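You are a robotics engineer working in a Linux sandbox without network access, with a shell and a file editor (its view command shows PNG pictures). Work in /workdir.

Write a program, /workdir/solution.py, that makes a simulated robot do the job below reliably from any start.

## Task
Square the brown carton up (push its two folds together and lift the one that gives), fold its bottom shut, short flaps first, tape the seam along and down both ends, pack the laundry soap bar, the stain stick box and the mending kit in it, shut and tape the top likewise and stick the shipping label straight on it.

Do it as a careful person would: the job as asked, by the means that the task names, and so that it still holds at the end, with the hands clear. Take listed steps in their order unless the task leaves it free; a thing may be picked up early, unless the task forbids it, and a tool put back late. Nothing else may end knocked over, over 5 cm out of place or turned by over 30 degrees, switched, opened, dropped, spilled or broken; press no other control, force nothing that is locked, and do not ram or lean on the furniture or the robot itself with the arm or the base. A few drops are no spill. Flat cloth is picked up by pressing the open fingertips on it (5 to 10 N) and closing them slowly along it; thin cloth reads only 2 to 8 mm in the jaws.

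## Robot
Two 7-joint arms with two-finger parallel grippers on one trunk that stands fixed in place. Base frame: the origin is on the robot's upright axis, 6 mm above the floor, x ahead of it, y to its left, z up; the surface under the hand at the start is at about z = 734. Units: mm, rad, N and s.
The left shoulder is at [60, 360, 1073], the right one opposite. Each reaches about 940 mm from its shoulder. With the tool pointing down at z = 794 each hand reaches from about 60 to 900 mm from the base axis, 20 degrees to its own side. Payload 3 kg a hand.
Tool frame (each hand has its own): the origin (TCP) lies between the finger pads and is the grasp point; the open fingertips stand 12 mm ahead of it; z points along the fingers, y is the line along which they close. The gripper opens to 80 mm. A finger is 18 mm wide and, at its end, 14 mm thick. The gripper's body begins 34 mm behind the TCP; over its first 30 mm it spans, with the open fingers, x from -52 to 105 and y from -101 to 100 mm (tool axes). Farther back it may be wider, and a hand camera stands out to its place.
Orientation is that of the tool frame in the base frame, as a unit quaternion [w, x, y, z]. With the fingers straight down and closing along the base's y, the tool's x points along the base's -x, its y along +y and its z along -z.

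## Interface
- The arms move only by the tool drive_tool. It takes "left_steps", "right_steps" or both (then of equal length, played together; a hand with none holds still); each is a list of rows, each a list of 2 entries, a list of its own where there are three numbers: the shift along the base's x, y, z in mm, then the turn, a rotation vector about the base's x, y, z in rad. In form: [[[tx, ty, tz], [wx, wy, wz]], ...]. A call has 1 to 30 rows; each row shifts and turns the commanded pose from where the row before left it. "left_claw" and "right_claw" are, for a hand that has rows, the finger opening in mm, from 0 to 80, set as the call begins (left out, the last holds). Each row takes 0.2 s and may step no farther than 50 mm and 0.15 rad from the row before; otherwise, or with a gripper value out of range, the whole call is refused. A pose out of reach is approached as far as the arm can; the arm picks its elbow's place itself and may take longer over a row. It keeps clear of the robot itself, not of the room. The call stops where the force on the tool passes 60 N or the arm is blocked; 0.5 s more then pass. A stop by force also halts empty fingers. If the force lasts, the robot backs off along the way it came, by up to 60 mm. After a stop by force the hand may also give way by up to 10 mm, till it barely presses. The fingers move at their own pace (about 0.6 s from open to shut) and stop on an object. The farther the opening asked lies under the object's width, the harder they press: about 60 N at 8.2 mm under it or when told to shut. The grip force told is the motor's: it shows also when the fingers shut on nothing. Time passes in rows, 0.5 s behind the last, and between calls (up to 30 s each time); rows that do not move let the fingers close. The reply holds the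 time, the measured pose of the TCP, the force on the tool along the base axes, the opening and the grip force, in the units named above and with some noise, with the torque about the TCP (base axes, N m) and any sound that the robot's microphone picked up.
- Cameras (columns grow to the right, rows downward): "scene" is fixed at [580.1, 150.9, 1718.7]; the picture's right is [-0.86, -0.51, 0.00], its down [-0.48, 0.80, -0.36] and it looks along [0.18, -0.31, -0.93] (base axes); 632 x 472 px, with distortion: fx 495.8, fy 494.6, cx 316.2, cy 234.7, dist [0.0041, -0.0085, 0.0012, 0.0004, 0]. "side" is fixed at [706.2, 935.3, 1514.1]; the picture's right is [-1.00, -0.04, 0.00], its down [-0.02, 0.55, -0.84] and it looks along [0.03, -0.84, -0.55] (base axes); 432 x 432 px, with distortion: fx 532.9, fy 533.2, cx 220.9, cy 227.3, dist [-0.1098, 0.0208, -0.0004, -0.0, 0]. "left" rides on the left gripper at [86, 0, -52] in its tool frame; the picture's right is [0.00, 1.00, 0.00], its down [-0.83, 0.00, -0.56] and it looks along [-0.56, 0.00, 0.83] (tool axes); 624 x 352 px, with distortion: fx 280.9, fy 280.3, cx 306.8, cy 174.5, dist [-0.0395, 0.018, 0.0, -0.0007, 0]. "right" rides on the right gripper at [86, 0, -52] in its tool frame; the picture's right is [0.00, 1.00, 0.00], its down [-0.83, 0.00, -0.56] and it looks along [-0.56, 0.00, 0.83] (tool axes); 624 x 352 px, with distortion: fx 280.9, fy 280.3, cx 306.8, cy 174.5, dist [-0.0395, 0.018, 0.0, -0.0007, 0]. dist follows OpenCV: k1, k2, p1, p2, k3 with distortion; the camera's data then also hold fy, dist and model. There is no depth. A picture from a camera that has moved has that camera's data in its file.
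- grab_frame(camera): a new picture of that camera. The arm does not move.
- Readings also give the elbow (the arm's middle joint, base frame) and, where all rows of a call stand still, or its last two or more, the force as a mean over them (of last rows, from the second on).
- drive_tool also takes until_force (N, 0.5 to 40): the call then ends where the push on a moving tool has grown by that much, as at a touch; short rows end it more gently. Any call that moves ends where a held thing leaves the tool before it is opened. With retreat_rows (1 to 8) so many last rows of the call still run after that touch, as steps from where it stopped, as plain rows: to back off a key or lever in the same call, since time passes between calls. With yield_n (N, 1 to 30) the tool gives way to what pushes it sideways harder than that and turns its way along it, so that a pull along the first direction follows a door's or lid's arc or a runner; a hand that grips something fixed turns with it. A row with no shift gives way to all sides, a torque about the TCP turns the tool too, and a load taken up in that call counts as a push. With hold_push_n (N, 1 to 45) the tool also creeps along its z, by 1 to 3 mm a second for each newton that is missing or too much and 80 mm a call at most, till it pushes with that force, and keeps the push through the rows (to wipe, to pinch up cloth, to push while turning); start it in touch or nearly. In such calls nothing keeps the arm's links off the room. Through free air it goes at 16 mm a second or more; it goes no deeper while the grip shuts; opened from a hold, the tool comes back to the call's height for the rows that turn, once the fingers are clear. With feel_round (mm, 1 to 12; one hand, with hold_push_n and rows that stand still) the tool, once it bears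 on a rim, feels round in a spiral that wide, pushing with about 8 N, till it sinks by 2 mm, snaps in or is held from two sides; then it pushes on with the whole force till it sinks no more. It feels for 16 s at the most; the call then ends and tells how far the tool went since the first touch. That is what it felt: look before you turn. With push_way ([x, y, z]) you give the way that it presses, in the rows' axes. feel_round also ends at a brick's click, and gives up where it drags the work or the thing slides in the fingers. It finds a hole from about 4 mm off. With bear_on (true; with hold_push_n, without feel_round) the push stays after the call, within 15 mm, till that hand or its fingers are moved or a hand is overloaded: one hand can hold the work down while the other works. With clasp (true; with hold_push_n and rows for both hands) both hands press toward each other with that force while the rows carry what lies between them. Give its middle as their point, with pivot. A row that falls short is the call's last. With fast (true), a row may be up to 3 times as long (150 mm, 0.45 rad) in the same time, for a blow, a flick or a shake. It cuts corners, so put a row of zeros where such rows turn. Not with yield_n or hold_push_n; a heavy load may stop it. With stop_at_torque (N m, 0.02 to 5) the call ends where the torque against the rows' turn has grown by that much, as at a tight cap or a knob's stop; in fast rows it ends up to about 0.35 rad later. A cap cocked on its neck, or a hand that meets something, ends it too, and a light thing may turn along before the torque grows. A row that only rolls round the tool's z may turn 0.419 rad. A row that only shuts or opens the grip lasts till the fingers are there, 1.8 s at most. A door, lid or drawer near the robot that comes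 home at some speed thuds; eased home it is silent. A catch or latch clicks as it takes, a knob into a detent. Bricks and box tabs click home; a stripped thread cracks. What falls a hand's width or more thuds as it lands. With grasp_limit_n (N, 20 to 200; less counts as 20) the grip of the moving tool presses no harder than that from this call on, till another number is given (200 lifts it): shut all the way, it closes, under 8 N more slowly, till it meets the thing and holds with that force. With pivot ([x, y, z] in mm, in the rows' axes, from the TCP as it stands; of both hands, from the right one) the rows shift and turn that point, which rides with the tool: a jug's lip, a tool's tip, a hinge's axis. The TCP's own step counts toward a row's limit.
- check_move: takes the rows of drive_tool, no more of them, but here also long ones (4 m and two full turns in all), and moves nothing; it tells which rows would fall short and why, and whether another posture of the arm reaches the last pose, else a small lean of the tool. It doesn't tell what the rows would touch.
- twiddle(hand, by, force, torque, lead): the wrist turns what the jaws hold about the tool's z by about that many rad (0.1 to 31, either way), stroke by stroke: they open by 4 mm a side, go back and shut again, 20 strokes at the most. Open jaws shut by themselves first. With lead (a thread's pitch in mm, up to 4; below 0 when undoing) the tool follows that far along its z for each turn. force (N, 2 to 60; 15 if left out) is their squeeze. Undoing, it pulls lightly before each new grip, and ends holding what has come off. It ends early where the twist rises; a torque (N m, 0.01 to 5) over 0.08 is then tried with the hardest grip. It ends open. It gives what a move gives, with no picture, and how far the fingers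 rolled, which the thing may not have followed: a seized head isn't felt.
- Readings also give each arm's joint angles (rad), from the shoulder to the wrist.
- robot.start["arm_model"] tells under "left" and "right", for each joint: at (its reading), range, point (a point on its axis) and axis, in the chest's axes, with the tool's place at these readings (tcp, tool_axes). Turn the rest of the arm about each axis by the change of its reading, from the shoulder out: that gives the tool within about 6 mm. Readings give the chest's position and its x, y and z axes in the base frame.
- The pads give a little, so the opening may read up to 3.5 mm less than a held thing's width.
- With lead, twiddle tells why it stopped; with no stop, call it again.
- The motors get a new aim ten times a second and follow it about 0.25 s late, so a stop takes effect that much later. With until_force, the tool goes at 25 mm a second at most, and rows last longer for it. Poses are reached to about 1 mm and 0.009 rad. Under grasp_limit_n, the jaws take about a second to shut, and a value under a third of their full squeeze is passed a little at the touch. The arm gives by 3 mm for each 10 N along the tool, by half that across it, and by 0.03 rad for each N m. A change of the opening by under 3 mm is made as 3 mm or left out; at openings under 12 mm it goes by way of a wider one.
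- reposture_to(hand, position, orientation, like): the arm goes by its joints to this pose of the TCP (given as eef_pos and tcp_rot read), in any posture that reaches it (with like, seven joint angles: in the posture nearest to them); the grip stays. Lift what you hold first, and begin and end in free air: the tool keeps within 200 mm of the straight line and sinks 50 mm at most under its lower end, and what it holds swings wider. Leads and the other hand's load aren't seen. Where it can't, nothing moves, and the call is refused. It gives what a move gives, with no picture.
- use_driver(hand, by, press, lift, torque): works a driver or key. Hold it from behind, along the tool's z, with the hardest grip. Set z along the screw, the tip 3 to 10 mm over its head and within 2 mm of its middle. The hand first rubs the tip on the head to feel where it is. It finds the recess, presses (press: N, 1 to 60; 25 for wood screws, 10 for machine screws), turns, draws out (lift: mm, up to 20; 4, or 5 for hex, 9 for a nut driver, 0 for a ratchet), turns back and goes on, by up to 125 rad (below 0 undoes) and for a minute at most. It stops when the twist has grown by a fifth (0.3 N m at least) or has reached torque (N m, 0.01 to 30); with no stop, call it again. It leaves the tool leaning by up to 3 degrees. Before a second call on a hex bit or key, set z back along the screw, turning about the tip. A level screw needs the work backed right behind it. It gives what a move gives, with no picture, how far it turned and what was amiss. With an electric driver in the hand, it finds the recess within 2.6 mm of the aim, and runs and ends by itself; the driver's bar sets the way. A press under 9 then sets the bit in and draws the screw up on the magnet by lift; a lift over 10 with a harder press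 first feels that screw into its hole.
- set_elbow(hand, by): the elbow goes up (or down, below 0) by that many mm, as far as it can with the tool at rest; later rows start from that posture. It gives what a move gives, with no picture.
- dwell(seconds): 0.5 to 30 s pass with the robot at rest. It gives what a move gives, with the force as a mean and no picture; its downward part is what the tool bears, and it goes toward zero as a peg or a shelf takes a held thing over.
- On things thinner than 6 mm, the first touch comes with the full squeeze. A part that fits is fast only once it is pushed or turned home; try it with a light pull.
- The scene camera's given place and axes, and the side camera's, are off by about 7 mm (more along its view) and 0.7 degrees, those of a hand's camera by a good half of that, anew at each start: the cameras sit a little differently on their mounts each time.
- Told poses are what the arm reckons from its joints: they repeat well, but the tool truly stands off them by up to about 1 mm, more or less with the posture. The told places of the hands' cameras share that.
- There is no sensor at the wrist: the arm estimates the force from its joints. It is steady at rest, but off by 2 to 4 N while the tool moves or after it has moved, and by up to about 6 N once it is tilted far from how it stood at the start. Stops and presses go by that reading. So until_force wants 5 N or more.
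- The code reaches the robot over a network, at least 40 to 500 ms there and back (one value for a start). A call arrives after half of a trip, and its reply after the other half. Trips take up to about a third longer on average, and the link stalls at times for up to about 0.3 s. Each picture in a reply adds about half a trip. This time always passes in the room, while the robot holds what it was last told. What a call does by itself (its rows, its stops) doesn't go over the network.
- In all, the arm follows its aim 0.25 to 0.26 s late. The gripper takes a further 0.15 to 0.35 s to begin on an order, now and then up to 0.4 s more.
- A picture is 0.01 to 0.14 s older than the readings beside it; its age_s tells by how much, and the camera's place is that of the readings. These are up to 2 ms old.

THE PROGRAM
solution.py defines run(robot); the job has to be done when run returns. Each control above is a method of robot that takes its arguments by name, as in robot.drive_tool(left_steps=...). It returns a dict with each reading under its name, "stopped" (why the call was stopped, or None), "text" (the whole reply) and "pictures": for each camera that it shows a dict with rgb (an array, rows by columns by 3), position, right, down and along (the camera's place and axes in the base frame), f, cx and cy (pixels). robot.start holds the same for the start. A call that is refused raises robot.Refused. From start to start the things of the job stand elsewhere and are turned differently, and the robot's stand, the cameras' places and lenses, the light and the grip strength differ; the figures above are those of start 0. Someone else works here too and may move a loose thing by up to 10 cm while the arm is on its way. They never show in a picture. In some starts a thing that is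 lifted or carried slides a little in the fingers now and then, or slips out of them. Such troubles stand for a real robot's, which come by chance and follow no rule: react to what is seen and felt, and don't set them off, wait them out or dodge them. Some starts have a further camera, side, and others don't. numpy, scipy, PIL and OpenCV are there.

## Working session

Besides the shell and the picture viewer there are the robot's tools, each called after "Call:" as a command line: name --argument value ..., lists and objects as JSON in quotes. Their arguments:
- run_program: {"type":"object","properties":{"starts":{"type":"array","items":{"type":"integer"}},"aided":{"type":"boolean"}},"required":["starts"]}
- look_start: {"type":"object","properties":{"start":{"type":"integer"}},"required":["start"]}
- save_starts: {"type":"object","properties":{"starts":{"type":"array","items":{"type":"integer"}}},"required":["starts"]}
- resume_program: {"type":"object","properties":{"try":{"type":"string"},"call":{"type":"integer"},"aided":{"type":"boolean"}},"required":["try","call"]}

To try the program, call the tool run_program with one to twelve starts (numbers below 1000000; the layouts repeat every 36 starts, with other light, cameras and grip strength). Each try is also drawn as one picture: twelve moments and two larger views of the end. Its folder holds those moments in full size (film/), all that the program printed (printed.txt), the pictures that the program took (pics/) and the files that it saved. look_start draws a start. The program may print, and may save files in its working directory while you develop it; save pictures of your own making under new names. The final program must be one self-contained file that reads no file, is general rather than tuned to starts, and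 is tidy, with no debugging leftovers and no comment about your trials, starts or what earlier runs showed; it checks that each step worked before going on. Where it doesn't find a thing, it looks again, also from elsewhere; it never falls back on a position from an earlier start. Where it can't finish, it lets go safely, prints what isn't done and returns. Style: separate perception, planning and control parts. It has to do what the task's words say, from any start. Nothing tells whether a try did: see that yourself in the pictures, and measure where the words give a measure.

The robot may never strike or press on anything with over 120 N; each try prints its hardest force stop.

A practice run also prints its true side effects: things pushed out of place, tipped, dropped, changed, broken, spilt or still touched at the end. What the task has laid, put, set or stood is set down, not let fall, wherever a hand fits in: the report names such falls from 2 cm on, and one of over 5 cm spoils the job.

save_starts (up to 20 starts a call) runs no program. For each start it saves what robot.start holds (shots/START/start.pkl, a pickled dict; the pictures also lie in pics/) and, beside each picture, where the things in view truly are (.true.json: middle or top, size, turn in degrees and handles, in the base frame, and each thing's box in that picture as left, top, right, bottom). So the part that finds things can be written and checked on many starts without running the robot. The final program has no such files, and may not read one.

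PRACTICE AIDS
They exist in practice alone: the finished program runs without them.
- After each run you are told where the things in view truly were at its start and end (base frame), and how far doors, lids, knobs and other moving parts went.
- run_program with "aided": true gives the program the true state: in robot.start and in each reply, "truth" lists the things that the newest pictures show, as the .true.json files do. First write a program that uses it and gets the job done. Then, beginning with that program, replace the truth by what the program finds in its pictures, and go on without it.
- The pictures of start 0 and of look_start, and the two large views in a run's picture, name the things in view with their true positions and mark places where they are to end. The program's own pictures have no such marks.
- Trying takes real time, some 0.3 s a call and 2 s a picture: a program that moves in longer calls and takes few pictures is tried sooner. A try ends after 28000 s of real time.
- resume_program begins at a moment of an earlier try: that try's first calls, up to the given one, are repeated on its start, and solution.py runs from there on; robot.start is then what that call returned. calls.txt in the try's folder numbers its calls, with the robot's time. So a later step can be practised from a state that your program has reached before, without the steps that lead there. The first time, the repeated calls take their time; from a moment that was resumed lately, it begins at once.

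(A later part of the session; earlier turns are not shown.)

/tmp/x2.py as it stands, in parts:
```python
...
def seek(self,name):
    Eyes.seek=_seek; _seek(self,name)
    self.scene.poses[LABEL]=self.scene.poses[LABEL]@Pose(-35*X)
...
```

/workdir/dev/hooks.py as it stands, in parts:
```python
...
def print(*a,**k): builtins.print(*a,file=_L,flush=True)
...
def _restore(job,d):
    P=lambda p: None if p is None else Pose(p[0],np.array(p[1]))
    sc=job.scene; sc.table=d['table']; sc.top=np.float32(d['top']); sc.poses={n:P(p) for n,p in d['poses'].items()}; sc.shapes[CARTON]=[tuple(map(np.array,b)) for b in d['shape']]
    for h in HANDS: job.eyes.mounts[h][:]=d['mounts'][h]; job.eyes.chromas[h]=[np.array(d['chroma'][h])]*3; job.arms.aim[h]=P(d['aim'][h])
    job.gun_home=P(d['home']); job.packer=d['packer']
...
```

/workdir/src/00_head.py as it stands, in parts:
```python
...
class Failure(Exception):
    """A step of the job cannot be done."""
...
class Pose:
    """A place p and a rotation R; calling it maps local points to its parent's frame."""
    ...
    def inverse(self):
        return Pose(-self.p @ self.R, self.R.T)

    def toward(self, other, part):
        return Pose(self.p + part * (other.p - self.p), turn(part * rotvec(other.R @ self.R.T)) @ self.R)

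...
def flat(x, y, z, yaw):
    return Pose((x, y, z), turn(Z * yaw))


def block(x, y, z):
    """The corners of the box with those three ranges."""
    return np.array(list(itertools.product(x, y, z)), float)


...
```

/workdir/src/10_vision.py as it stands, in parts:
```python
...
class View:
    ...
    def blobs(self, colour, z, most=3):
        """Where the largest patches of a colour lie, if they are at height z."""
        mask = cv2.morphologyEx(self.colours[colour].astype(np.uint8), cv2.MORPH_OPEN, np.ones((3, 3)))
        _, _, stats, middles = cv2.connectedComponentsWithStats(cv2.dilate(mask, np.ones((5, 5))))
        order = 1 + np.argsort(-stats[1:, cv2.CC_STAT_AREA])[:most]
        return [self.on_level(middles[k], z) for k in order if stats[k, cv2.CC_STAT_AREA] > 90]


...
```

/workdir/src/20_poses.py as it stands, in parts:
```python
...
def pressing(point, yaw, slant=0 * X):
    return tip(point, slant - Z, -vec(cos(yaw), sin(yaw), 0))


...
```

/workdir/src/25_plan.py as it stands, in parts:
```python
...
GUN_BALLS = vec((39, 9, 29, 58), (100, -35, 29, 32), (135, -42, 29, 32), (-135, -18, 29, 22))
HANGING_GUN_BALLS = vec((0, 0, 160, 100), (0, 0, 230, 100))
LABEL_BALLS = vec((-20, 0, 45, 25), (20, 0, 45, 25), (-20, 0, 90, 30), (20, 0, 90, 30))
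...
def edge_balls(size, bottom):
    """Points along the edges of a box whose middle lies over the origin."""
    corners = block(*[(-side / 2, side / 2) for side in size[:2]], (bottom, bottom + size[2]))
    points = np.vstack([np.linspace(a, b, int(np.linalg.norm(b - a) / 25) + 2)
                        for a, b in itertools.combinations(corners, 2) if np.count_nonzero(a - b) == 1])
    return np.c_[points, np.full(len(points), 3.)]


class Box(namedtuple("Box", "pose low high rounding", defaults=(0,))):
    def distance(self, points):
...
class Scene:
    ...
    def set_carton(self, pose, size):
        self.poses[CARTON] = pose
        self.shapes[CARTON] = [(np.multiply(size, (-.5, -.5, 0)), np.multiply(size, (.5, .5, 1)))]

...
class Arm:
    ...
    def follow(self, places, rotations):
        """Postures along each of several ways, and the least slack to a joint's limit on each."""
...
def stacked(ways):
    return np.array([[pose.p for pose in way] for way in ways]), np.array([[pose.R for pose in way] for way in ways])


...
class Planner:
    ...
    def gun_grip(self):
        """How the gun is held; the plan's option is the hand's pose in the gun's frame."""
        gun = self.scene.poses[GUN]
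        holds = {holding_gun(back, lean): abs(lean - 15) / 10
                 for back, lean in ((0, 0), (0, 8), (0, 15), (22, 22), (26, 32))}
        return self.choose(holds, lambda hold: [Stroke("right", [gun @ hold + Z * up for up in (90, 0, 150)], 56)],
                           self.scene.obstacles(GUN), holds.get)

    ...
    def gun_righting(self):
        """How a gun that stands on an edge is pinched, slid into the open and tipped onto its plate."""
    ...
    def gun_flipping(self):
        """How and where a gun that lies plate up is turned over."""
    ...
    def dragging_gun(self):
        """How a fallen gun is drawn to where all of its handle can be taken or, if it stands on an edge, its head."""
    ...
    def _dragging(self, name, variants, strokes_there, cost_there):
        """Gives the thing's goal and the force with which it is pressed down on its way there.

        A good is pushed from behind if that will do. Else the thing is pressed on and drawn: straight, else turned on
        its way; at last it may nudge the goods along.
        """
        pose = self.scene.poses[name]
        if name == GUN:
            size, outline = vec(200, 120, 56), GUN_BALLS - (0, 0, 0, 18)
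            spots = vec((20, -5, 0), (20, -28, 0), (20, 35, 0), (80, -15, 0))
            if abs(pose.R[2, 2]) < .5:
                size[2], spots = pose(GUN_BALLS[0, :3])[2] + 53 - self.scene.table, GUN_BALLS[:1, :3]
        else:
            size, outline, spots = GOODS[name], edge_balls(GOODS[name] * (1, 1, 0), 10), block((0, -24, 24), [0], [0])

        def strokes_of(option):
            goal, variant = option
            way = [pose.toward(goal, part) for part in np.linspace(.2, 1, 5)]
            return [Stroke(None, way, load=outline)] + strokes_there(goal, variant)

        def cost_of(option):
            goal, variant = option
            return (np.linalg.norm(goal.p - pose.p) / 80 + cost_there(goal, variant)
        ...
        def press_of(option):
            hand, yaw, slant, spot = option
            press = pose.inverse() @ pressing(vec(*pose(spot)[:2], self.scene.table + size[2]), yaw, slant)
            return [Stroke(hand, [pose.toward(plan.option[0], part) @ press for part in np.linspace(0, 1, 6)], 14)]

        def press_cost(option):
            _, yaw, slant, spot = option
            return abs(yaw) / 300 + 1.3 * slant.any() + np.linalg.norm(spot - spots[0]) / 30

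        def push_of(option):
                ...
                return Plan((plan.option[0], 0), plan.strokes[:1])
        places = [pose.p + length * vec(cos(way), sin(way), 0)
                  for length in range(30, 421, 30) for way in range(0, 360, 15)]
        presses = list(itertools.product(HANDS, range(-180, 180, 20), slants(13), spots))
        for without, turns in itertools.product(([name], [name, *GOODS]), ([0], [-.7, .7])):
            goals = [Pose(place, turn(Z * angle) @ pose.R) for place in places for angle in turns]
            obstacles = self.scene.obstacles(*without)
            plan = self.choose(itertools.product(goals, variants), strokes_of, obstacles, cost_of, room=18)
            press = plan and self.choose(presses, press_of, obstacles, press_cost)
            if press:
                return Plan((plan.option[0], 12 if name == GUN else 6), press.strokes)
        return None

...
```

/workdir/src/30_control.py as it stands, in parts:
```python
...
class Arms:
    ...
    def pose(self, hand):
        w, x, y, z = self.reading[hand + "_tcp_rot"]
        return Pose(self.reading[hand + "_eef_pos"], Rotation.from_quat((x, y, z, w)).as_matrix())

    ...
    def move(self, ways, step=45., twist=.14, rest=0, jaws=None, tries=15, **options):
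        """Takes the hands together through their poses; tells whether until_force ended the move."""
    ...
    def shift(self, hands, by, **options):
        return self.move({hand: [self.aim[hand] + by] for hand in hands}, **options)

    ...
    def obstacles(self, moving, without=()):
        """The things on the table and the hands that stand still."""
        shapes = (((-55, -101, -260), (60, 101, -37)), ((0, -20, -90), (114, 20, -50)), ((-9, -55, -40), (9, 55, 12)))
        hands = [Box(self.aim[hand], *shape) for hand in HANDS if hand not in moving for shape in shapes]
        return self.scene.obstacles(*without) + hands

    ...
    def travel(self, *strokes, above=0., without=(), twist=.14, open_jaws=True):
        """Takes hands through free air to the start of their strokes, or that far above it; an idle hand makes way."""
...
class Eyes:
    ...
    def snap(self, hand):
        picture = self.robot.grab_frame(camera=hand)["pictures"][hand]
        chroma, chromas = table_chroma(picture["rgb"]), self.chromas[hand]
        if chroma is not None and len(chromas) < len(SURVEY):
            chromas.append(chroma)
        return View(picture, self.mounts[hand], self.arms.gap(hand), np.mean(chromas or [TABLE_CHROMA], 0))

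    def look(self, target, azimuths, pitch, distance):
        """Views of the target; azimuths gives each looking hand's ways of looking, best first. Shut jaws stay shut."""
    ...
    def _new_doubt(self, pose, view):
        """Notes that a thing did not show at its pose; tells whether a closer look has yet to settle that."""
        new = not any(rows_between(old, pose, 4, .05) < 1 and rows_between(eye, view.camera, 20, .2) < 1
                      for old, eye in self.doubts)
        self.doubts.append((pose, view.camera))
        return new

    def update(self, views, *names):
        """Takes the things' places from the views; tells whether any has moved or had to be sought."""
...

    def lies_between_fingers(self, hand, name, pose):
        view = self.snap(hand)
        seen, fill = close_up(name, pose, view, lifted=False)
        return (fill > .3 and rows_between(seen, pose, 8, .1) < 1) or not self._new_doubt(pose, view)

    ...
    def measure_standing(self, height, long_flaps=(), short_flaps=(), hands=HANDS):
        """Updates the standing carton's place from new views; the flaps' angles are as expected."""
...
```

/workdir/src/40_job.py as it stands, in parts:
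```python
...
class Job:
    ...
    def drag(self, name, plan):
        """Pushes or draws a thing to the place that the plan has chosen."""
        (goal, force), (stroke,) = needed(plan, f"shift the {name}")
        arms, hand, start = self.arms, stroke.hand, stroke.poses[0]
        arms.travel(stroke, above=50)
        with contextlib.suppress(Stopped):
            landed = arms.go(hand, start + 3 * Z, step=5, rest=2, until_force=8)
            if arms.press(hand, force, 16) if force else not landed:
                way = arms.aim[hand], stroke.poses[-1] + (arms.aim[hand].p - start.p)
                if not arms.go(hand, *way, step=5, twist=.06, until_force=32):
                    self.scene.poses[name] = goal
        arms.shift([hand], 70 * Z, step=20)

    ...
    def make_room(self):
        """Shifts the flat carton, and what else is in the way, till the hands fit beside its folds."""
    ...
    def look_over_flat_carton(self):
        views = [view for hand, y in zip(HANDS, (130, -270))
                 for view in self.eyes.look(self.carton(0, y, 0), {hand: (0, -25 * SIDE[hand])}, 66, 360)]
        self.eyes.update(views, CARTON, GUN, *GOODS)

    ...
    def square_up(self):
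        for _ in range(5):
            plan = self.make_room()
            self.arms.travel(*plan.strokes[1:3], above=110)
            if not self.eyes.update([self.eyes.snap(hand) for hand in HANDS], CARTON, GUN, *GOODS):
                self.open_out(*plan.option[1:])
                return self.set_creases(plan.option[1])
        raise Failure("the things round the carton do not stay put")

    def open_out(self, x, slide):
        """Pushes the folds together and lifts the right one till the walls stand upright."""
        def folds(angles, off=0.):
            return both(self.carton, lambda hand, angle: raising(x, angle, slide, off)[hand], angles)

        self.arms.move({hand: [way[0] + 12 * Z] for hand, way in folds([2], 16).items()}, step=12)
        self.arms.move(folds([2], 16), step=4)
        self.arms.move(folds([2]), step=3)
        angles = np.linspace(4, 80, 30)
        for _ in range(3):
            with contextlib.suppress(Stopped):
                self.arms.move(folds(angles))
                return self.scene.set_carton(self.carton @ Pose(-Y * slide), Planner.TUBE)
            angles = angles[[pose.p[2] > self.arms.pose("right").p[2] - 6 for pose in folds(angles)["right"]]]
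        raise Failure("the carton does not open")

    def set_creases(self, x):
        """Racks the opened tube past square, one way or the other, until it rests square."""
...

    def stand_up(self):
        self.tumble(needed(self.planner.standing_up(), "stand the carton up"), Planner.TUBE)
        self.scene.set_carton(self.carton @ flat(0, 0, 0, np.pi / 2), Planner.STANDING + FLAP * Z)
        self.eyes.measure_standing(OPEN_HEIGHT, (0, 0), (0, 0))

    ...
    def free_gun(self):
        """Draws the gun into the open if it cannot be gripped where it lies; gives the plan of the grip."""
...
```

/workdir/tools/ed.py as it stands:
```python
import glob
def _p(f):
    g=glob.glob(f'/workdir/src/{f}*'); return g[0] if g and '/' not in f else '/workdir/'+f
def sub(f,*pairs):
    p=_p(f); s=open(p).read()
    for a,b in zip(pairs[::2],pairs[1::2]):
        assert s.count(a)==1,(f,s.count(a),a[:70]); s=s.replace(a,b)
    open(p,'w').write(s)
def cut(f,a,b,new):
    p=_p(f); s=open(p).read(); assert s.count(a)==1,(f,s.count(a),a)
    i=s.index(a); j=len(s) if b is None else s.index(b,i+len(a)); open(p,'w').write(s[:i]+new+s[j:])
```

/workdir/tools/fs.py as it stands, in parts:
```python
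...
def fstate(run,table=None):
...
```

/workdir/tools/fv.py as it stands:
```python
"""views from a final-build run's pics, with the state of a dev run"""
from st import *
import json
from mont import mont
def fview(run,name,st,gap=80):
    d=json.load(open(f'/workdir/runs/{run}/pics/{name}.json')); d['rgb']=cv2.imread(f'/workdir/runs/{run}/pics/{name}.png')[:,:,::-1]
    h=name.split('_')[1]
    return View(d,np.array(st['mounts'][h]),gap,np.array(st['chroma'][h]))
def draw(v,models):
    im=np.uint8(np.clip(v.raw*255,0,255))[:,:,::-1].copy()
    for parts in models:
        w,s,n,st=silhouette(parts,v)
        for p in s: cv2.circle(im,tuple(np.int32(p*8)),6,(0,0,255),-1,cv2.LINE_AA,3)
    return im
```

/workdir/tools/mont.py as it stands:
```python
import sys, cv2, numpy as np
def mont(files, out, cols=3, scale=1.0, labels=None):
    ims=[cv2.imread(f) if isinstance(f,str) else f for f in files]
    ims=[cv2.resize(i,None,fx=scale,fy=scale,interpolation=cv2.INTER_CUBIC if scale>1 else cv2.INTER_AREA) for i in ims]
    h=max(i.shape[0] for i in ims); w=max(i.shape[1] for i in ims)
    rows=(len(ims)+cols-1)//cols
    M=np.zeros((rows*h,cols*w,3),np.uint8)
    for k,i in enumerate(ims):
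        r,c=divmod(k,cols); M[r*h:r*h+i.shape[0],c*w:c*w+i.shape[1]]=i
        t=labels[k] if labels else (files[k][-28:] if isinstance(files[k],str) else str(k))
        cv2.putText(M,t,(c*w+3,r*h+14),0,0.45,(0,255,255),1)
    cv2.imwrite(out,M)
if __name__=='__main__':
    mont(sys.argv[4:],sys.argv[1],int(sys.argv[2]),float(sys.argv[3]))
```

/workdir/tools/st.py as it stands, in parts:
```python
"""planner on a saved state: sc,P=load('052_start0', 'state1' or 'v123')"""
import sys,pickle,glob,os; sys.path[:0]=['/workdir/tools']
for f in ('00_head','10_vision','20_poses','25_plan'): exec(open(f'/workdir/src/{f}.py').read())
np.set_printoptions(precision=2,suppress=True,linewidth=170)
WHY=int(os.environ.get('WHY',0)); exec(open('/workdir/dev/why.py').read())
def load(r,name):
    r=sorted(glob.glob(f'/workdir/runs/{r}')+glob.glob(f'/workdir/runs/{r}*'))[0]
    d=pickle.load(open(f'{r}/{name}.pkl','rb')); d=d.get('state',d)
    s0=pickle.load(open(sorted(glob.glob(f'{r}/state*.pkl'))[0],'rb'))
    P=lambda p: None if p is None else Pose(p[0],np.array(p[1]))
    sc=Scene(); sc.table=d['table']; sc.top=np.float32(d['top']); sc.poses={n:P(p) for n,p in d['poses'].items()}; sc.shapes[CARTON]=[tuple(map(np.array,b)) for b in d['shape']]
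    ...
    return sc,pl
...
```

View /tmp/m.png

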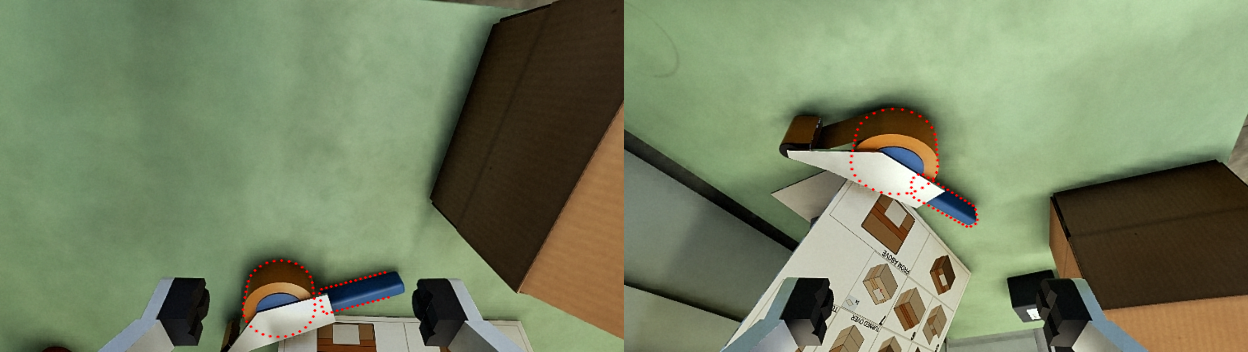

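```bash
cd /workdir && sed -n 294,304p src/10_vision.py; grep -n "^def pressing" -A22 src/20_poses.py; sed -n 92,132p src/20_poses.py; sed -n 175,187p src/30_control.py; cat > /tmp/b.py <<'E'
from st import *
sc,P=load('113_start2042','state1')
t,top,poses,shape=pickle.load(open('/tmp/s2094.pkl','rb')); sc.table=t; sc.top=top; sc.poses={n:Pose(*p) for n,p in poses.items()}; sc.shapes[CARTON]=shape
ch=P.choose
def choose(o,*a,**k):
    o=list(o); r=ch(o,*a,**k); print(len(o), r and (r.option[0].p if isinstance(r.option[0],Pose) else r.option)); return r
P.choose=choose
P.dragging_gun()
arm=P.arms['right']
for lean in (0,13,16,25,35,45,60):
  for z in (56,25):
    xs=np.arange(780,1020,5); best=0
    for yaw in range(-180,180,45):
        ways=[[pressing(vec(x,-360,t+z),yaw,np.tan(rad(lean))*X*s)] for x in xs for s in (1,)]
        post,slack=arm.follow(*stacked(ways))
        ok=xs[slack>.03]
        if len(ok) and ok.max()>best: best,by=ok.max(),yaw
    print(lean,z,best,by,ways[0][0].R[:,2])
E
./py /tmp/b.py
```

```text
GUN_ROLL = Part("roll", drum(*GUN_HUB[:2], 53.5, (5, 53)))
GUN_CORE = Part("blue", drum(*GUN_HUB[:2], 37, [GUN_HUB[2]]), True)
GUN_PARTS = [Part("blue", block((-153, -22), (-28, -8), (13, 45))), GUN_ROLL, GUN_CORE]
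# The gun as it shows from any side, with its roller and the shiny plate on its underside.
WHOLE_GUN = [GUN_PARTS[0]._replace(stuff="handle"), GUN_ROLL, GUN_CORE,
             Part("blue", GUN_CORE.corners[::-1] - 50 * Z, True), Part("roll", drum(*GUN_ROLLER[:2], 12.5, (5, 53))),
             Part(None, vec((-39, 25, 0), (67, 25, 0), (147, -45, 0), (140, -55, 0), (-39, -31, 0)), True)]
LABEL_PART = Part("label", block((-LABEL_LONG / 2, LABEL_LONG / 2), (-LABEL_WIDE / 2, LABEL_WIDE / 2), [0]))
FEEDER_PARTS = [Part("label", LABEL_PART.corners + Z * FEEDER_HEIGHT),
                Part("feeder", block((-33, 85), (-60, 60), (0, FEEDER_HEIGHT)))]
219:def pressing(point, yaw, slant=0 * X):
220-    return tip(point, slant - Z, -vec(cos(yaw), sin(yaw), 0))
221-
222-
223-def pushing(size, way, flip, lean):
224-    """The fingertips behind a thing that is to slide that way, in its axes, and the gap that spreads them over it."""
225-    ahead = vec(cos(way), sin(way), 0)
226-    depth, breadth = np.abs([ahead, np.cross(Z, ahead)]) @ size
227-    behind = depth / 2 + 9 + min(size[2], 25) * max(sin(lean), 0) + PUSH_PLAY
228-    point = max(4, 2 + 9 * abs(sin(lean))) * Z - ahead * behind
229-    return pressing(point, way + flip, -sin(lean) * ahead), np.clip(breadth - 36, 6, 80)
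230-
231-
232-def toppling(top, way, yaw, slant):
233-    """The fingertips sweep through the top of a thing that stands on a narrow face."""
234-    return [pressing(top + reach * way, yaw, slant) for reach in (-62, 22)]
235-
236-
237-# Both hands' first looks: x, half the distance between the hands, their turn inward and their tilt.
238-SURVEY = [(400, 270, 0, 0), (520, 240, 45, 12), (640, 210, 85, 0)]
239-# Looks for a missing thing: the shift from where it is expected, azimuth, pitch and distance.
240-SEARCH = [((0, 0), 0, 70, 330), ((0, 0), -50, 60, 380), ((0, 0), 50, 60, 380), ((-150, 0), 0, 85, 420),
241-          ((0, 200), 0, 70, 420), ((0, -200), 0, 70, 420), ((150, 0), -20, 60, 420)]
    side = SIDE[hand]
    return tip(vec(-20, side * 73, z - 2 + 9 * sin(lean)), vec(0, -side * sin(lean), -cos(lean)), side * Y)


def holding_gun(back, lean):
    return Pose(GUN_GRASP - back * X, axes(vec(sin(lean), 0, -cos(lean)), -X))


def twisted(hold, angle):
    return Pose(hold.p, turn(Z * rad(angle)) @ hold.R)


def swinging_gun(angle, facing, lean, side=1):
    """The fingers on the handle's end, raised by that angle about the gun's head; side is -1 with the plate up."""
    return Pose((155 - 293 * cos(angle), -18 * side, 293 * sin(angle)), axes(vec(sin(lean), 0, -cos(lean)), facing * X))


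def gun_flip(gun, place, facing, lean):
    """The ways by which a gun lying plate up is raised till it hangs, and laid at the place on its other side."""
    raising_way = [flat(*gun.p[:2], place.p[2], gun.yaw) @ swinging_gun(angle, facing, lean, -1)
                   for angle in np.linspace(6, 66, 7)]
    laying_way = [place @ swinging_gun(angle, -facing, min(.6 * angle, 42)) for angle in np.linspace(90, 6.2, 9)]
    return raising_way + [raising_way[-1] + 85 * Z], [laying_way[0] + 60 * Z] + laying_way


def pinching_gun(gun, spot, lean, side):
    """The fingers on the sides of a gun that stands on an edge; the hand leans along the gun."""
    ahead = turn(Z * rad(lean)) @ -gun.R[2]
    return Pose((*spot[:2], GUN_GRASP[2]), axes(ahead, side * np.cross(Z, ahead)))


def gun_tipping(gun, goal):
    """The poses of a gun that stands on an edge while its foot slides to the goal and turns, and it tips over."""
    foot = Pose((*gun(GUN_HUB * (1, 1, 0))[:2], goal.p[2]), axes(Z, np.cross(gun.R[:, 2], Z)))
    arrived = Pose(goal.p + 4 * Z, foot.R)
    way = [foot.toward(arrived, part) for part in np.linspace(0, 1, 6)]
    way += [arrived.toward(goal + 4 * Z, part) for part in (.25, .5, .75, 1)]
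    way += [goal @ Pose(Z * up, turn(X * rad(angle))) for up, angle in ((4, 45), (0, 90))]
    return [pose @ foot.inverse() @ gun for pose in way]


    def wait(self, seconds):
        for _ in range(int(np.ceil(seconds / 30))):
            self._note(self.robot.dwell(seconds=max(seconds / np.ceil(seconds / 30), .5)))

    def press(self, hand, force, reach):
        """Goes down in small steps, from just above a thing, until it bears that force."""
        free, start = self.force(hand)[2], self.aim[hand].p[2]
        while self.force(hand)[2] - free < force:
            if start - self.aim[hand].p[2] >= reach:
                return False
            self.shift([hand], -Z * max((force + free - self.force(hand)[2]) / self.STIFFNESS, .7), rest=2)
        return True

336 [ 789.06 -490.61  801.06]
1296 None
672 [ 810.27 -469.39  801.06]
1296 None
336 [ 789.06 -490.61  801.06]
1296 None
672 [ 810.27 -469.39  801.06]
1296 None
0 56 860 -180 [ 0.  0. -1.]
0 25 860 -180 [ 0.  0. -1.]
13 56 905 -180 [ 0.22  0.   -0.97]
13 25 900 -180 [ 0.22  0.   -0.97]
16 56 915 -180 [ 0.28  0.   -0.96]
16 25 910 -180 [ 0.28  0.   -0.96]
25 56 940 -180 [ 0.42  0.   -0.91]
25 25 935 -180 [ 0.42  0.   -0.91]
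35 56 960 -180 [ 0.57  0.   -0.82]
35 25 950 -180 [ 0.57  0.   -0.82]
45 56 970 -180 [ 0.71  0.   -0.71]
45 25 960 -180 [ 0.71  0.   -0.71]
60 56 970 -180 [ 0.87  0.   -0.5 ]
60 25 955 -180 [ 0.87  0.   -0.5 ]
```

```bash
cd /workdir && for f in runs/*/log.txt; do grep -a "find_fallen tape gun" $f | grep -v None | awk -v r=$(basename $(dirname $f)) '{split($5,a,","); k=int(a[1]/25)","int(a[2]/25); if(k!=p) printf "%s %.0f,%.0f,%.0f\n", r,a[1],a[2],a[3]; p=k}' ; done | awk '{a[$1]=a[$1]" "$2} END{for(k in a) print k a[k]}' | sort | cut -c1-150; cat dev/drop2.py
```

```text
067_start11 716,-237,-7
068_start11 793,-223,9 469,-361,-170 644,-368,9 682,-494,-41 755,-271,-91 685,-263,-126 782,-179,32 656,-301,-148
069_start0 766,-561,12
069_start15 914,-429,-107 969,-419,-84
072_start1 641,-379,9
072_start14 732,-610,3 735,-511,-51
072_start21 667,-658,-10
072_start3 764,-261,154 891,-488,-38 940,-206,1 767,-258,158 736,-232,-162 914,-456,-30
074_start18 708,-600,13
075_start18 683,-414,-37 731,-120,75 774,-258,21 562,42,-31
076_start18 717,-344,2 904,-254,5 794,-274,-170 624,-437,-171
078_start18 730,-399,-45 683,-470,-51 982,-309,42 837,-451,-138 902,-327,70 791,-503,-113 898,-326,70 791,-502,-112 897,-326,70 791,-502,-112 897,-326
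079_start18 660,-435,-70
080_start18 658,-676,19 688,-683,18
084_start18 694,-597,14 533,-482,112 736,-564,0
087_start29 755,-636,-3 737,-665,12
087_start32 751,-474,-10
098_start53 877,-461,-163 910,-456,-170 895,-424,176
100_start53 844,-478,-68
102_start68 720,-510,6
102_start70 807,-504,19
103_start73 652,-284,-42
103_start93 742,-258,31 675,-466,30 675,-466,30 594,-653,-39
104_start83 701,-475,-3
108_start2017 614,-270,-66
108_start2018 747,-496,5 718,-478,31
108_start2025 775,-719,36
109_start2028 725,-591,10 725,-591,10 661,-442,-52
109_start2031 686,-533,-28
109_start2033 813,-416,-174 835,-383,-172 679,-473,-173
111_start2039 862,-409,-10
112_start2039 747,-238,-133 750,-234,-135
112_start2042 1050,-228,-3 963,-207,165
112_start2044 856,-196,-171 787,-289,-170 794,-349,-157 785,-294,-170 792,-355,-156 778,-306,-170 781,-247,175 777,-312,-167 789,-268,170 764,-350,170
112_start2046 948,-448,165
112_start2049 921,-134,-132
113_start2039 1069,-417,-168
113_start2040 873,-290,-127 662,-644,105 700,-613,76 700,-613,76
113_start2042 884,-277,-129 791,-453,-90 728,-560,-0
113_start2044 721,-204,167 729,-205,167 811,-218,171 728,-299,170
113_start2046 1079,-376,106
113_start2048 920,-257,162 907,-213,-162
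114_start2041 647,-241,-28 604,-429,-43 602,-322,-73 814,-301,-138 778,-469,-98 732,-563,2
114_start2043 701,-645,2 681,-577,-24 668,-416,-118 865,-374,130 776,-373,94
114_start2045 714,-536,-33 656,-492,-48 641,-496,-44 789,-251,-131 662,-492,109
114_start2047 579,-710,-26 580,-614,-58 689,-378,-112 625,-611,-113 756,-310,-130
120_start2061 872,-255,-144 794,-544,-105
124_start2063 650,-514,11 650,-514,11
124_start2064 737,-612,6
124_start2068 803,-547,16 800,-551,16
124_start2071 719,-516,-15

_rt=Job.run_tape
_left=[.05,.3,.55,.8]
def _drop(self,height,hold):
    arms=self.arms
    rng=np.random.default_rng(int(self.scene.table*1000)+len(_left))
    part=_left.pop(0)+rng.uniform(0,.2)
    if not _left: Job.run_tape=_rt
    arms.shift(["right"], 90 * Z, step=20); arms.swing_elbow("right")
    st=self.planner.tape_stroke(self.carton, height, hold)
    way,_=self.planner.route(st,arms.aim['right'],arms.joints('right'),arms.obstacles(['right'],[GUN]))
    arms.go("right",*[along(way,p) for p in np.linspace(0,part,12)],twist=.11)
    print('DROP',part); arms.jaws("right",40); arms.jaws("right",0)
Job.run_tape=_drop
```

```bash
cd /workdir && cat > /tmp/mc.py <<'E'
from st import *
import sys,time
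sc,P=load('113_start2042','state1')
t,top,poses,shape=pickle.load(open('/tmp/s2094.pkl','rb')); sc.table=t; sc.top=top; sc.poses={n:Pose(*p) for n,p in poses.items()}; sc.shapes[CARTON]=shape
rng=np.random.default_rng(int(sys.argv[1])); out=[]
cases=[sc.poses[GUN]] if sys.argv[1]=='0' else []
while len(cases)<20:
    k=rng.choice(5,p=[.4,.4,.07,.07,.06]); g=flat(rng.uniform(830,980),rng.uniform(-560,-100),t,rng.uniform(-np.pi,np.pi))@FALLEN[GUN][k][0]
    c=g(np.vstack([p.corners for p in WHOLE_GUN]))
    if min(b.distance(c).min() for b in sc.obstacles(GUN))>0: cases.append(g)
for g in cases:
    sc.poses[GUN]=g; up=g.R[2,2]
    r='grip' if up>.5 and P.gun_grip() else 'right' if abs(up)<.5 and P.gun_righting() else 'flip' if up<-.5 and P.gun_flipping() else 'drag' if P.dragging_gun() else 'NONE'
    out.append(f'{g.p[0]:.0f},{g.p[1]:.0f},{np.degrees(g.yaw):.0f},{up:.0f}:{r}')
print(' '.join(sorted(out)),sum('NONE' in o for o in out))
E
(OMP_NUM_THREADS=1 ./py /tmp/mc.py 0 & OMP_NUM_THREADS=1 ./py /tmp/mc.py 1; wait)
```

```text
831,-263,79,1:grip 831,-439,-28,1:grip 834,-213,14,-1:drag 839,-180,-121,0:right 866,-442,-154,0:right 867,-206,-104,-1:drag 872,-461,50,0:right 876,-378,159,-1:drag 878,-242,-116,1:drag 881,-310,-109,0:right 885,-510,-107,-1:drag 889,-453,123,1:drag 890,-466,-86,1:drag 895,-161,48,-1:NONE 903,-462,-132,1:drag 904,-113,-77,1:NONE 906,-325,91,0:drag 946,-196,93,0:NONE 973,-494,162,-1:drag 975,-491,-6,0:right 3
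832,-211,5,-1:drag 835,-224,-117,0:right 839,-405,-126,0:right 849,-162,-159,0:right 849,-252,53,1:grip 855,-378,148,-1:drag 858,-251,-110,1:drag 860,-518,29,-1:flip 866,-151,-99,1:drag 867,-495,61,0:right 870,-541,-174,-1:drag 876,-436,131,-1:drag 905,-317,103,-1:drag 931,-468,159,1:drag 938,-342,-75,-1:NONE 939,-520,-38,1:grip 942,-478,-40,-1:NONE 954,-555,-49,-1:NONE 966,-540,116,-1:NONE 967,-281,83,0:NONE 5
```

```bash
cd /workdir && sed -n 404,432p src/30_control.py; sed -n 53,142p src/10_vision.py; sed -n 428,549p src/40_job.py
```

```text
    def round_carton(self, height, hands=HANDS):
        """A view of the carton from each hand's side."""
        return self.look(self.scene.poses[CARTON].p + Z * height,
                         {hand: -SIDE[hand] * vec(50, 35, 65) for hand in hands}, 48, 430)

    def measure_standing(self, height, long_flaps=(), short_flaps=(), hands=HANDS):
        """Updates the standing carton's place from new views; the flaps' angles are as expected."""
        for _ in range(2):
            views = self.round_carton(height / 2 + 30, hands)
            found = fit_standing(views, self.scene.poses[CARTON], height, long_flaps, short_flaps)
            if found:
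                top = height + FLAP * cos(min(found.long_flaps, default=90))
                self.scene.set_carton(found.pose, (2 * HALF_LONG, 2 * HALF_WIDE, top))
                return found, views
        raise Failure("the carton does not stand as it should")

    def label_on_feeder(self):
        views = self.look(self.scene.poses[LABEL].p, {"left": (0, -25, 25)}, 70, 330)
        return find(LABEL, views, self.scene.table, self.scene.in_the_open)

    def laid_label(self):
        return laid_label(self.measure_standing(SHUT_HEIGHT)[1], self.scene.poses[CARTON])

    def taped(self, height):
        """Whether tape shows all along the seam and down both ends."""
        views = self.measure_standing(height)[1]
        carton = self.scene.poses[CARTON]
        for end in (-1, 1):
            azimuths = np.degrees(carton.yaw) + 90 * (1 + end) - end * vec(0, 20, 40)
class View:
    """A picture of a hand camera; mount is that camera's shared error estimate."""

    def __init__(self, picture, mount, gap, chroma):
        self.raw = picture["rgb"].astype(np.float32) / 255
        self.told = Pose(picture["position"], np.c_[picture["right"], picture["down"], picture["along"]])
        self.focal = vec(picture["f"], picture.get("fy", picture["f"]))
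        self.centre = vec(picture["cx"], picture["cy"])
        self.dist = vec(*picture.get("dist", [0] * 5))
        self.mount = mount
        red, blue = np.exp(TABLE_CHROMA - chroma)
        self.rgb = cv2.GaussianBlur(self.raw * np.float32([red, 1, blue]), (0, 0), .8)
        self.seen = self._beside_fingers(gap)
        self.colours = self._classify()
        self._evidence = {}

    def _beside_fingers(self, gap):
        seen = np.ones(self.raw.shape[:2], np.uint8)
        for side in (1, -1):
            finger = np.r_[block((-15, 15), (-7, 21), [18]), block((-16, 16), (-6, 36), [-40])] + Y * gap / 2
            outline = self._to_pixels(CAMERA.local(finger * (1, side, 1)))
            cv2.fillConvexPoly(seen, cv2.convexHull(outline.astype(np.int32)), 0)
        return seen > 0

    def _classify(self):
        hue, saturation, value = cv2.split(cv2.cvtColor(self.rgb, cv2.COLOR_RGB2HSV))
        found = {name: (hue >= low) & (hue < high) & (saturation > least) & (value > .07)
                 for name, (low, high, least) in HUES.items()}
        level = np.median(value[found["table"]]) if found["table"].any() else .6
        found["lit table"] = found["table"] & (value > .55 * level) & (saturation > .14)
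        found["dark"] = ~found["table"] & (value < .35 * level)
        found["pale"] = (saturation < .33) & (value > np.where(found["table"], 1.35, .9) * level)
        white = np.where(found["table"], (saturation < .22) & (value > 1.3 * level),
                         (saturation < .32) & (value > .95 * level))
        found["white"] = cv2.morphologyEx(white.astype(np.uint8), cv2.MORPH_CLOSE, np.ones((3, 3))) > 0
        return {name: mask & self.seen for name, mask in found.items()}

    def evidence(self, stuff):
        """For each pixel, from -1 to 1, how much it looks like that stuff."""
        if stuff not in self._evidence:
            other, weights = EVIDENCE[stuff]
            image = np.float32(other) * self.seen
            for colour, weight in weights.items():
                image[self.colours[colour]] = weight
            self._evidence[stuff] = image
        return self._evidence[stuff]

    def overlook_card(self, corners):
        """Leaves the card within those corners out of what is seen."""
        within = cv2.fillConvexPoly(np.uint8(0 * self.seen), cv2.convexHull(np.int32(self.project(corners))), 1)
        self.seen &= (within == 0) | ~self.colours["brown"]
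        self.colours, self._evidence = self._classify(), {}

    @property
    def camera(self):
        return self.told @ Pose(self.mount[:3], turn(self.mount[3:]))

    def _to_pixels(self, points):
        x, y = np.clip(points[:, :2] / np.maximum(points[:, 2:], 1), -3, 3).T
        k1, k2, p1, p2, k3 = self.dist
        r = np.minimum(x * x + y * y, 2.2)
        gain = 1 + r * (k1 + r * (k2 + r * k3))
        bent = np.c_[x * gain + 2 * p1 * x * y + p2 * (r + 2 * x * x), y * gain + 2 * p2 * x * y + p1 * (r + 2 * y * y)]
        return bent * self.focal + self.centre

    def project(self, points):
        points = np.asarray(points, float)
        return self._to_pixels(self.camera.local(points.reshape(-1, 3))).reshape(*points.shape[:-1], 2)

    def outlines(self, parts, stuff):
        return [self.project(part.corners) for part in parts if part.stuff == stuff and part.faces(self)]

    def on_level(self, pixel, z):
        """The point at height z that shows at that pixel."""
        matrix = np.r_[np.c_[np.diag(self.focal), self.centre], [Z]]
        x, y = cv2.undistortPoints(np.float64([[pixel]]), matrix, self.dist).ravel()
        origin, ray = self.camera.p, self.camera.R @ (x, y, 1)
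        return origin + ray * (z - origin[2]) / min(ray[2], -1e-3)

    def at(self, image, points):
        return sample(image, self.project(points))

    def blobs(self, colour, z, most=3):
        """Where the largest patches of a colour lie, if they are at height z."""
        mask = cv2.morphologyEx(self.colours[colour].astype(np.uint8), cv2.MORPH_OPEN, np.ones((3, 3)))
        _, _, stats, middles = cv2.connectedComponentsWithStats(cv2.dilate(mask, np.ones((5, 5))))
        order = 1 + np.argsort(-stats[1:, cv2.CC_STAT_AREA])[:most]
        return [self.on_level(middles[k], z) for k in order if stats[k, cv2.CC_STAT_AREA] > 90]


    def pack(self):
        """Packs the goods, the kit last; one that cannot be taken where it lies, or twice was not, is shifted."""
        waiting, misses = list(GOODS), 0
        for _ in range(30):
            for name in waiting:
                self.lay_flat(name)
            names = waiting[:-1] or waiting
            plans = {name: self.planner.good_grip(self.packer, name) for name in names}
            name = next((name for name in names if plans[name]), names[0])
            moving = (misses >= 2 or not plans[name]) and self.planner.dragging_free(self.packer, name)
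            if moving or not plans[name]:
                self.drag(name, moving)
                self.eyes.seek(name)
                misses = 0
            elif self.pack_good(name, plans[name], waiting):
                waiting.remove(name)
                del self.scene.poses[name]
                if not waiting:
                    return
                self.gather([name for name in GOODS if name not in waiting])
                misses = 0
            else:
                misses += 1
        raise Failure("not packed: " + ", ".join(waiting))

    def pack_good(self, name, plan, loose):
        """One attempt to bring a good into the carton; tells whether it then lies there."""
        arms, hand, (end, lean, play) = self.arms, self.packer, plan.option
        arms.travel(plan.strokes[0]._replace(gap=80))
        if self.eyes.update([self.eyes.snap(hand)], *loose):
            return False
        pose, hold = self.scene.poses[name] @ flat(0, 0, 0, end), holding_good(name, lean)
        load = carried(edge_balls(GOODS[name], 0), hold.inverse())
        way = [self.carton @ station for station in stowing(name, len(GOODS) - len(loose), hand)]
        stowed = False
        try:
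            with contextlib.suppress(Stopped), arms.carrying():
                if not self.take_good(name, pose, pose @ hold, GOODS[name][1] + play):
                    self.eyes.seek(name)
                    return False
                arms.travel(Stroke(hand, way, GOODS[name][1], load), without=[name], twist=.11, open_jaws=False)
                if self.eyes.hangs_well(hand, name, arms.pose(hand) @ hold.inverse()):
                    stowed = self.stow(name, way)
        finally:
            with arms.carrying():
                if arms.holds(hand):
                    arms.set_down(Stroke(hand, [pose @ hold], GOODS[name][1] + play, load), name)
        self.look_inside()
        if len(seen_in_carton(name, self.inside, self.carton)) or (stowed and name == SOAP):
            return True
        try:
            self.eyes.seek(name)
        except Missing:
            if stowed:
                return True
            raise
        return False

    def take_good(self, name, pose, grip, wide):
        """Grips a good, the boxes as lightly as the jaws allow, and lifts it; tells whether it is held."""
        arms, hand, width = self.arms, self.packer, GOODS[name][1]
        for kept in (.75, .75, 0):
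            arms.go(hand, grip + 65 * Z, step=20, jaws={hand: wide})
            if name != SOAP:
                arms.open_in_step(hand, wide)
            arms.go(hand, grip + 24 * Z, step=20, rest=2, jaws={hand: wide})
            if arms.go(hand, grip, step=4, until_force=7) or not self.eyes.lies_between_fingers(hand, name, pose):
                break
            if name == SOAP:
                arms.grip_firmly(hand, width)
            else:
                arms.grip_lightly(hand, width)
            least = max(kept * arms.squeeze(hand), .6)
            arms.go(hand, grip + 12 * Z, step=3, rest=5)
            if arms.squeeze(hand) >= least:
                arms.go(hand, grip + 45 * Z, step=10)
                return True
            arms.go(hand, grip + Z, step=4)
            arms.jaws(hand, wide)
        arms.go(hand, grip + 45 * Z, step=10)
        return False

    def stow(self, name, way):
        """Lets a good go in the carton; tells whether it was held all the way."""
        arms, hand = self.arms, self.packer
        try:
            with arms.carrying():
                arms.go(hand, *way[:-1], step=10, rest=1)
                if arms.go(hand, way[-1], step=3, until_force=7):
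                    arms.go(hand, way[-1] + Z * (arms.aim[hand].p - way[-1].p), step=3, twist=.05)
            held = arms.holds(hand)
            arms.jaws(hand, GOODS[name][1] + 7)
            return held
        finally:
            arms.go(hand, *[pose for pose in way[-2:1:-1] if pose.p[2] > arms.aim[hand].p[2]], way[2] + 60 * Z, step=12)

    def gather(self, packed):
        """Draws the goods toward the carton's middle till the short flaps can swing past them.

        A closing finger draws a good along, while the hand's body at the end wall keeps the carton from following.
        """
        arms, hand = self.arms, self.packer
        for _ in range(4):
            seen = [x for name in packed for x, _, _ in seen_in_carton(name, self.inside, self.carton)]
            edge = max(seen, key=abs, default=0)
            if abs(edge) <= 52:
                return
            way, gap = gathering(edge)
            way = [self.carton @ pose for pose in way]
            arms.travel(Stroke(hand, way, gap))
            arms.go(hand, *way, step=12, rest=2)
            if arms.press(hand, 4, 14):
                arms.jaws(hand, 13)
            arms.go(hand, arms.aim[hand] + 15 * Z, *way[-2::-1], step=12)
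            self.look_inside()

    def look_inside(self):
        views = self.eyes.look(self.carton.p, {self.packer: (0, 30, -30)}, 84, 340)
        self.inside = needed(views or None, "look into the carton")[0]

    # Label
```

```bash
cd /workdir && cat > /tmp/e.py <<'E'
from ed import *
sub('40_job','''            plan = self.make_room()
            self.arms.travel(*plan.strokes[1:3], above=110)
            if not self.eyes.update([self.eyes.snap(hand) for hand in HANDS], CARTON, GUN, *GOODS):
                self.open_out(*plan.option[1:])
                return self.set_creases(plan.option[1])
        raise Failure("the things round the carton do not stay put")
''','''            plan = self.make_room()
            if self.reach_folds(plan.strokes[1:3]):
                self.open_out(*plan.option[1:])
                return self.set_creases(plan.option[1])
        raise Failure("the things round the carton do not stay put")

    def reach_folds(self, strokes):
        """Lowers the hands beside the folds; tells whether nothing was seen or felt to have come in their way."""
        arms, eyes = self.arms, self.eyes
        arms.travel(*strokes, above=110)
        if eyes.update([eyes.snap(hand) for hand in HANDS], CARTON, GUN, *GOODS):
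            return False
        touched = arms.move({stroke.hand: [stroke.poses[0] + 8 * Z] for stroke in strokes}, step=5, until_force=12)
        if touched or eyes.sees_stray_good("left"):
            arms.shift(HANDS, 100 * Z, step=20)
            self.look_over_flat_carton()
            return False
        return True
''',
'''        self.arms.move({hand: [way[0] + 12 * Z] for hand, way in folds([2], 16).items()}, step=12)
''','',
'''    def stand_up(self):
''','''    def stand_up(self):
        self.eyes.look_over_goods()
''',
'arms.press(hand, force, 16)','arms.press(hand, force, 28)')
sub('30_control','''    def lies_between_fingers(self''','''    def look_over_goods(self):
        middle = np.mean([self.scene.poses[name].p for name in GOODS], 0)
        self.update(self.look(middle, {"left": (0, -25)}, 70, 360), *GOODS)

    def sees_stray_good(self, hand):
        """Whether a good shows large before the hand where it is not known to lie."""
        def strays(name):
            (colour,), box = CLUES[name][0], Box(scene.poses[name], *scene.shapes[name][0])
            ray = [point for z in range(0, 41, 5) for point in view.blobs(colour, scene.table + z, 1, least=4000)]
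            return ray and box.distance(np.array(ray)).min() > 8

        scene, view = self.scene, self.snap(hand)
        return any(strays(name) and self._new_doubt(scene.poses[name], view) for name in GOODS)

    def lies_between_fingers(self''')
sub('10_vision','def blobs(self, colour, z, most=3):','def blobs(self, colour, z, most=3, least=90):',
'stats[k, cv2.CC_STAT_AREA] > 90]','stats[k, cv2.CC_STAT_AREA] > least]')
sub('25_plan','''HANGING_GUN_BALLS =''','''# Where a lying gun can be pressed on, with half its thickness there: body, rim of the roll, roller and handle.
GUN_SPOTS = vec(*[(x, y, 29, 27) for x, y in ((20, -5), (20, -28), (20, 35), (80, -15))],
                *[(39 + 44 * cos(way), 9 + 44 * sin(way), 29, 24) for way in range(0, 360, 45)],
                (135, -46, 29, 24), (-90, -18, 29, 16), (-142, -18, 29, 16))
HANGING_GUN_BALLS =''',
'''            size, outline = vec(200, 120, 56), GUN_BALLS - (0, 0, 0, 18)
            spots = vec((20, -5, 0), (20, -28, 0), (20, 35, 0), (80, -15, 0))
            if abs(pose.R[2, 2]) < .5:
                size[2], spots = pose(GUN_BALLS[0, :3])[2] + 53 - self.scene.table, GUN_BALLS[:1, :3]
        else:
            size, outline, spots = GOODS[name], edge_balls(GOODS[name] * (1, 1, 0), 10), block((0, -24, 24), [0], [0])
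''','''            size, outline = vec(200, 120), GUN_BALLS - (0, 0, 0, 18)
            spots = [(spot[:3] + spot[3] * pose.R[2], 14 if spot[3] > 25 else 6)
                     for spot in (GUN_SPOTS if abs(pose.R[2, 2]) > .5 else GUN_BALLS[:1] - (0, 0, 0, 5))]
        else:
            size, outline = GOODS[name], edge_balls(GOODS[name] * (1, 1, 0), 10)
            spots = [(vec(x, 0, size[2]), 14) for x in (0, -24, 24)]
''',
'''            hand, yaw, slant, spot = option
            press = pose.inverse() @ pressing(vec(*pose(spot)[:2], self.scene.table + size[2]), yaw, slant)
            return [Stroke(hand, [pose.toward(plan.option[0], part) @ press for part in np.linspace(0, 1, 6)], 14)]
''','''            hand, yaw, slant, (spot, gap) = option
            press = pose.inverse() @ pressing(pose(spot), yaw, slant)
            return [Stroke(hand, [station @ press for station in path], gap)]
''',
'''            _, yaw, slant, spot = option
            return abs(yaw) / 300 + 1.3 * slant.any() + np.linalg.norm(spot - spots[0]) / 30
''','''            _, yaw, slant, (spot, gap) = option
            return abs(yaw) / 300 + 1.3 * slant.any() + np.linalg.norm(spot - spots[0][0]) / 30 + 3 * (gap < 14)
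''',
'''            press = plan and self.choose(presses, press_of, obstacles, press_cost)
            if press:
''','''            path = plan and [pose.toward(plan.option[0], part) for part in np.linspace(0, 1, 6)]
            if path and (press := self.choose(presses, press_of, obstacles, press_cost)):
''')
E
./py /tmp/e.py; awk 'length>120' src/*.py; time (OMP_NUM_THREADS=1 ./py /tmp/mc.py 0 & OMP_NUM_THREADS=1 ./py /tmp/mc.py 1; wait)
```

```text
831,-263,79,1:grip 831,-439,-28,1:grip 834,-213,14,-1:drag 839,-180,-121,0:right 866,-442,-154,0:right 867,-206,-104,-1:drag 872,-461,50,0:right 876,-378,159,-1:drag 878,-242,-116,1:drag 881,-310,-109,0:right 885,-510,-107,-1:drag 889,-453,123,1:drag 890,-466,-86,1:drag 895,-161,48,-1:drag 903,-462,-132,1:drag 904,-113,-77,1:drag 906,-325,91,0:drag 946,-196,93,0:NONE 973,-494,162,-1:drag 975,-491,-6,0:right 1
832,-211,5,-1:drag 835,-224,-117,0:right 839,-405,-126,0:right 849,-162,-159,0:right 849,-252,53,1:grip 855,-378,148,-1:drag 858,-251,-110,1:drag 860,-518,29,-1:flip 866,-151,-99,1:drag 867,-495,61,0:right 870,-541,-174,-1:drag 876,-436,131,-1:drag 905,-317,103,-1:drag 931,-468,159,1:drag 938,-342,-75,-1:drag 939,-520,-38,1:grip 942,-478,-40,-1:drag 954,-555,-49,-1:drag 966,-540,116,-1:drag 967,-281,83,0:NONE 1
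real	1m4.364s
user	1m46.189s
sys	0m1.112s
```

```bash
cd /workdir && sed -i "s/job.arms.aim\[h\]=P(d\['aim'\]\[h\])/job.arms.aim[h]=P(d['aim'][h]) or job.arms.aim[h]/" dev/hooks.py && cat >> tools/fs.py <<'E'
def mkstate(run,sc,V,call,step,home=None,packer=None):
    """writes runs/RUN/stateSTEP.pkl for ./build from=RUN:STEP"""
    Q=lambda p: None if p is None else (p.p.tolist(),p.R.tolist())
    start=pickle.load(open('/workdir/runs/129_start2088/state1.pkl','rb'))['start']
    pickle.dump(dict(table=float(sc.table),top=sc.top.tolist(),poses={n:Q(p) for n,p in sc.poses.items()},shape=[[list(map(float,v)) for v in b] for b in sc.shapes[CARTON]],
      mounts={h:v.mount.tolist() for h,v in zip(HANDS,V.views)},chroma={h:np.mean(m,0).tolist() for h,m in V.ch.items()},aim={h:None for h in HANDS},home=Q(home),packer=packer,call=call,step=step,start=start),open(f'/workdir/runs/{run}/state{step}.pkl','wb'))
E
cat > /tmp/a.py <<'E'
from fs import *
sc,P,V=fstate('128_start2094',743.)
sc.set_carton(flat(681,-58,sc.table,rad(-11)),(2 * HALF_LONG, 2 * HALF_WIDE, OPEN_HEIGHT + 60))
home=sc.poses[GUN]; sc.poses[GUN]=flat(800,-300,sc.table,0)
mkstate('128_start2094',sc,V,129,5,home)
sc,P,V=fstate('128_start2088',733.5)
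sc.poses[CARTON]=sc.poses[CARTON]+vec(-63,-23,0)
mkstate('128_start2088',sc,V,28,1)
E
./py /tmp/a.py
cat > dev/x7.py <<'E'

_tape=Job.tape
def _t(self,h):
    Job.tape=_tape; self.eyes.seek(GUN); self.free_gun(); self.eyes.measure_standing(h,(50,50)); _tape(self,h)
Job.tape=_t
E
cat > dev/x8.py <<'E'

_sq=Job.square_up
def _s(self):
    self.look_over_flat_carton(); _sq(self)
Job.square_up=_s
E
./build from=128_start2088:1 last=2 extra=dev/x8.py
```

```text
resume 128_start2088 call 28
```

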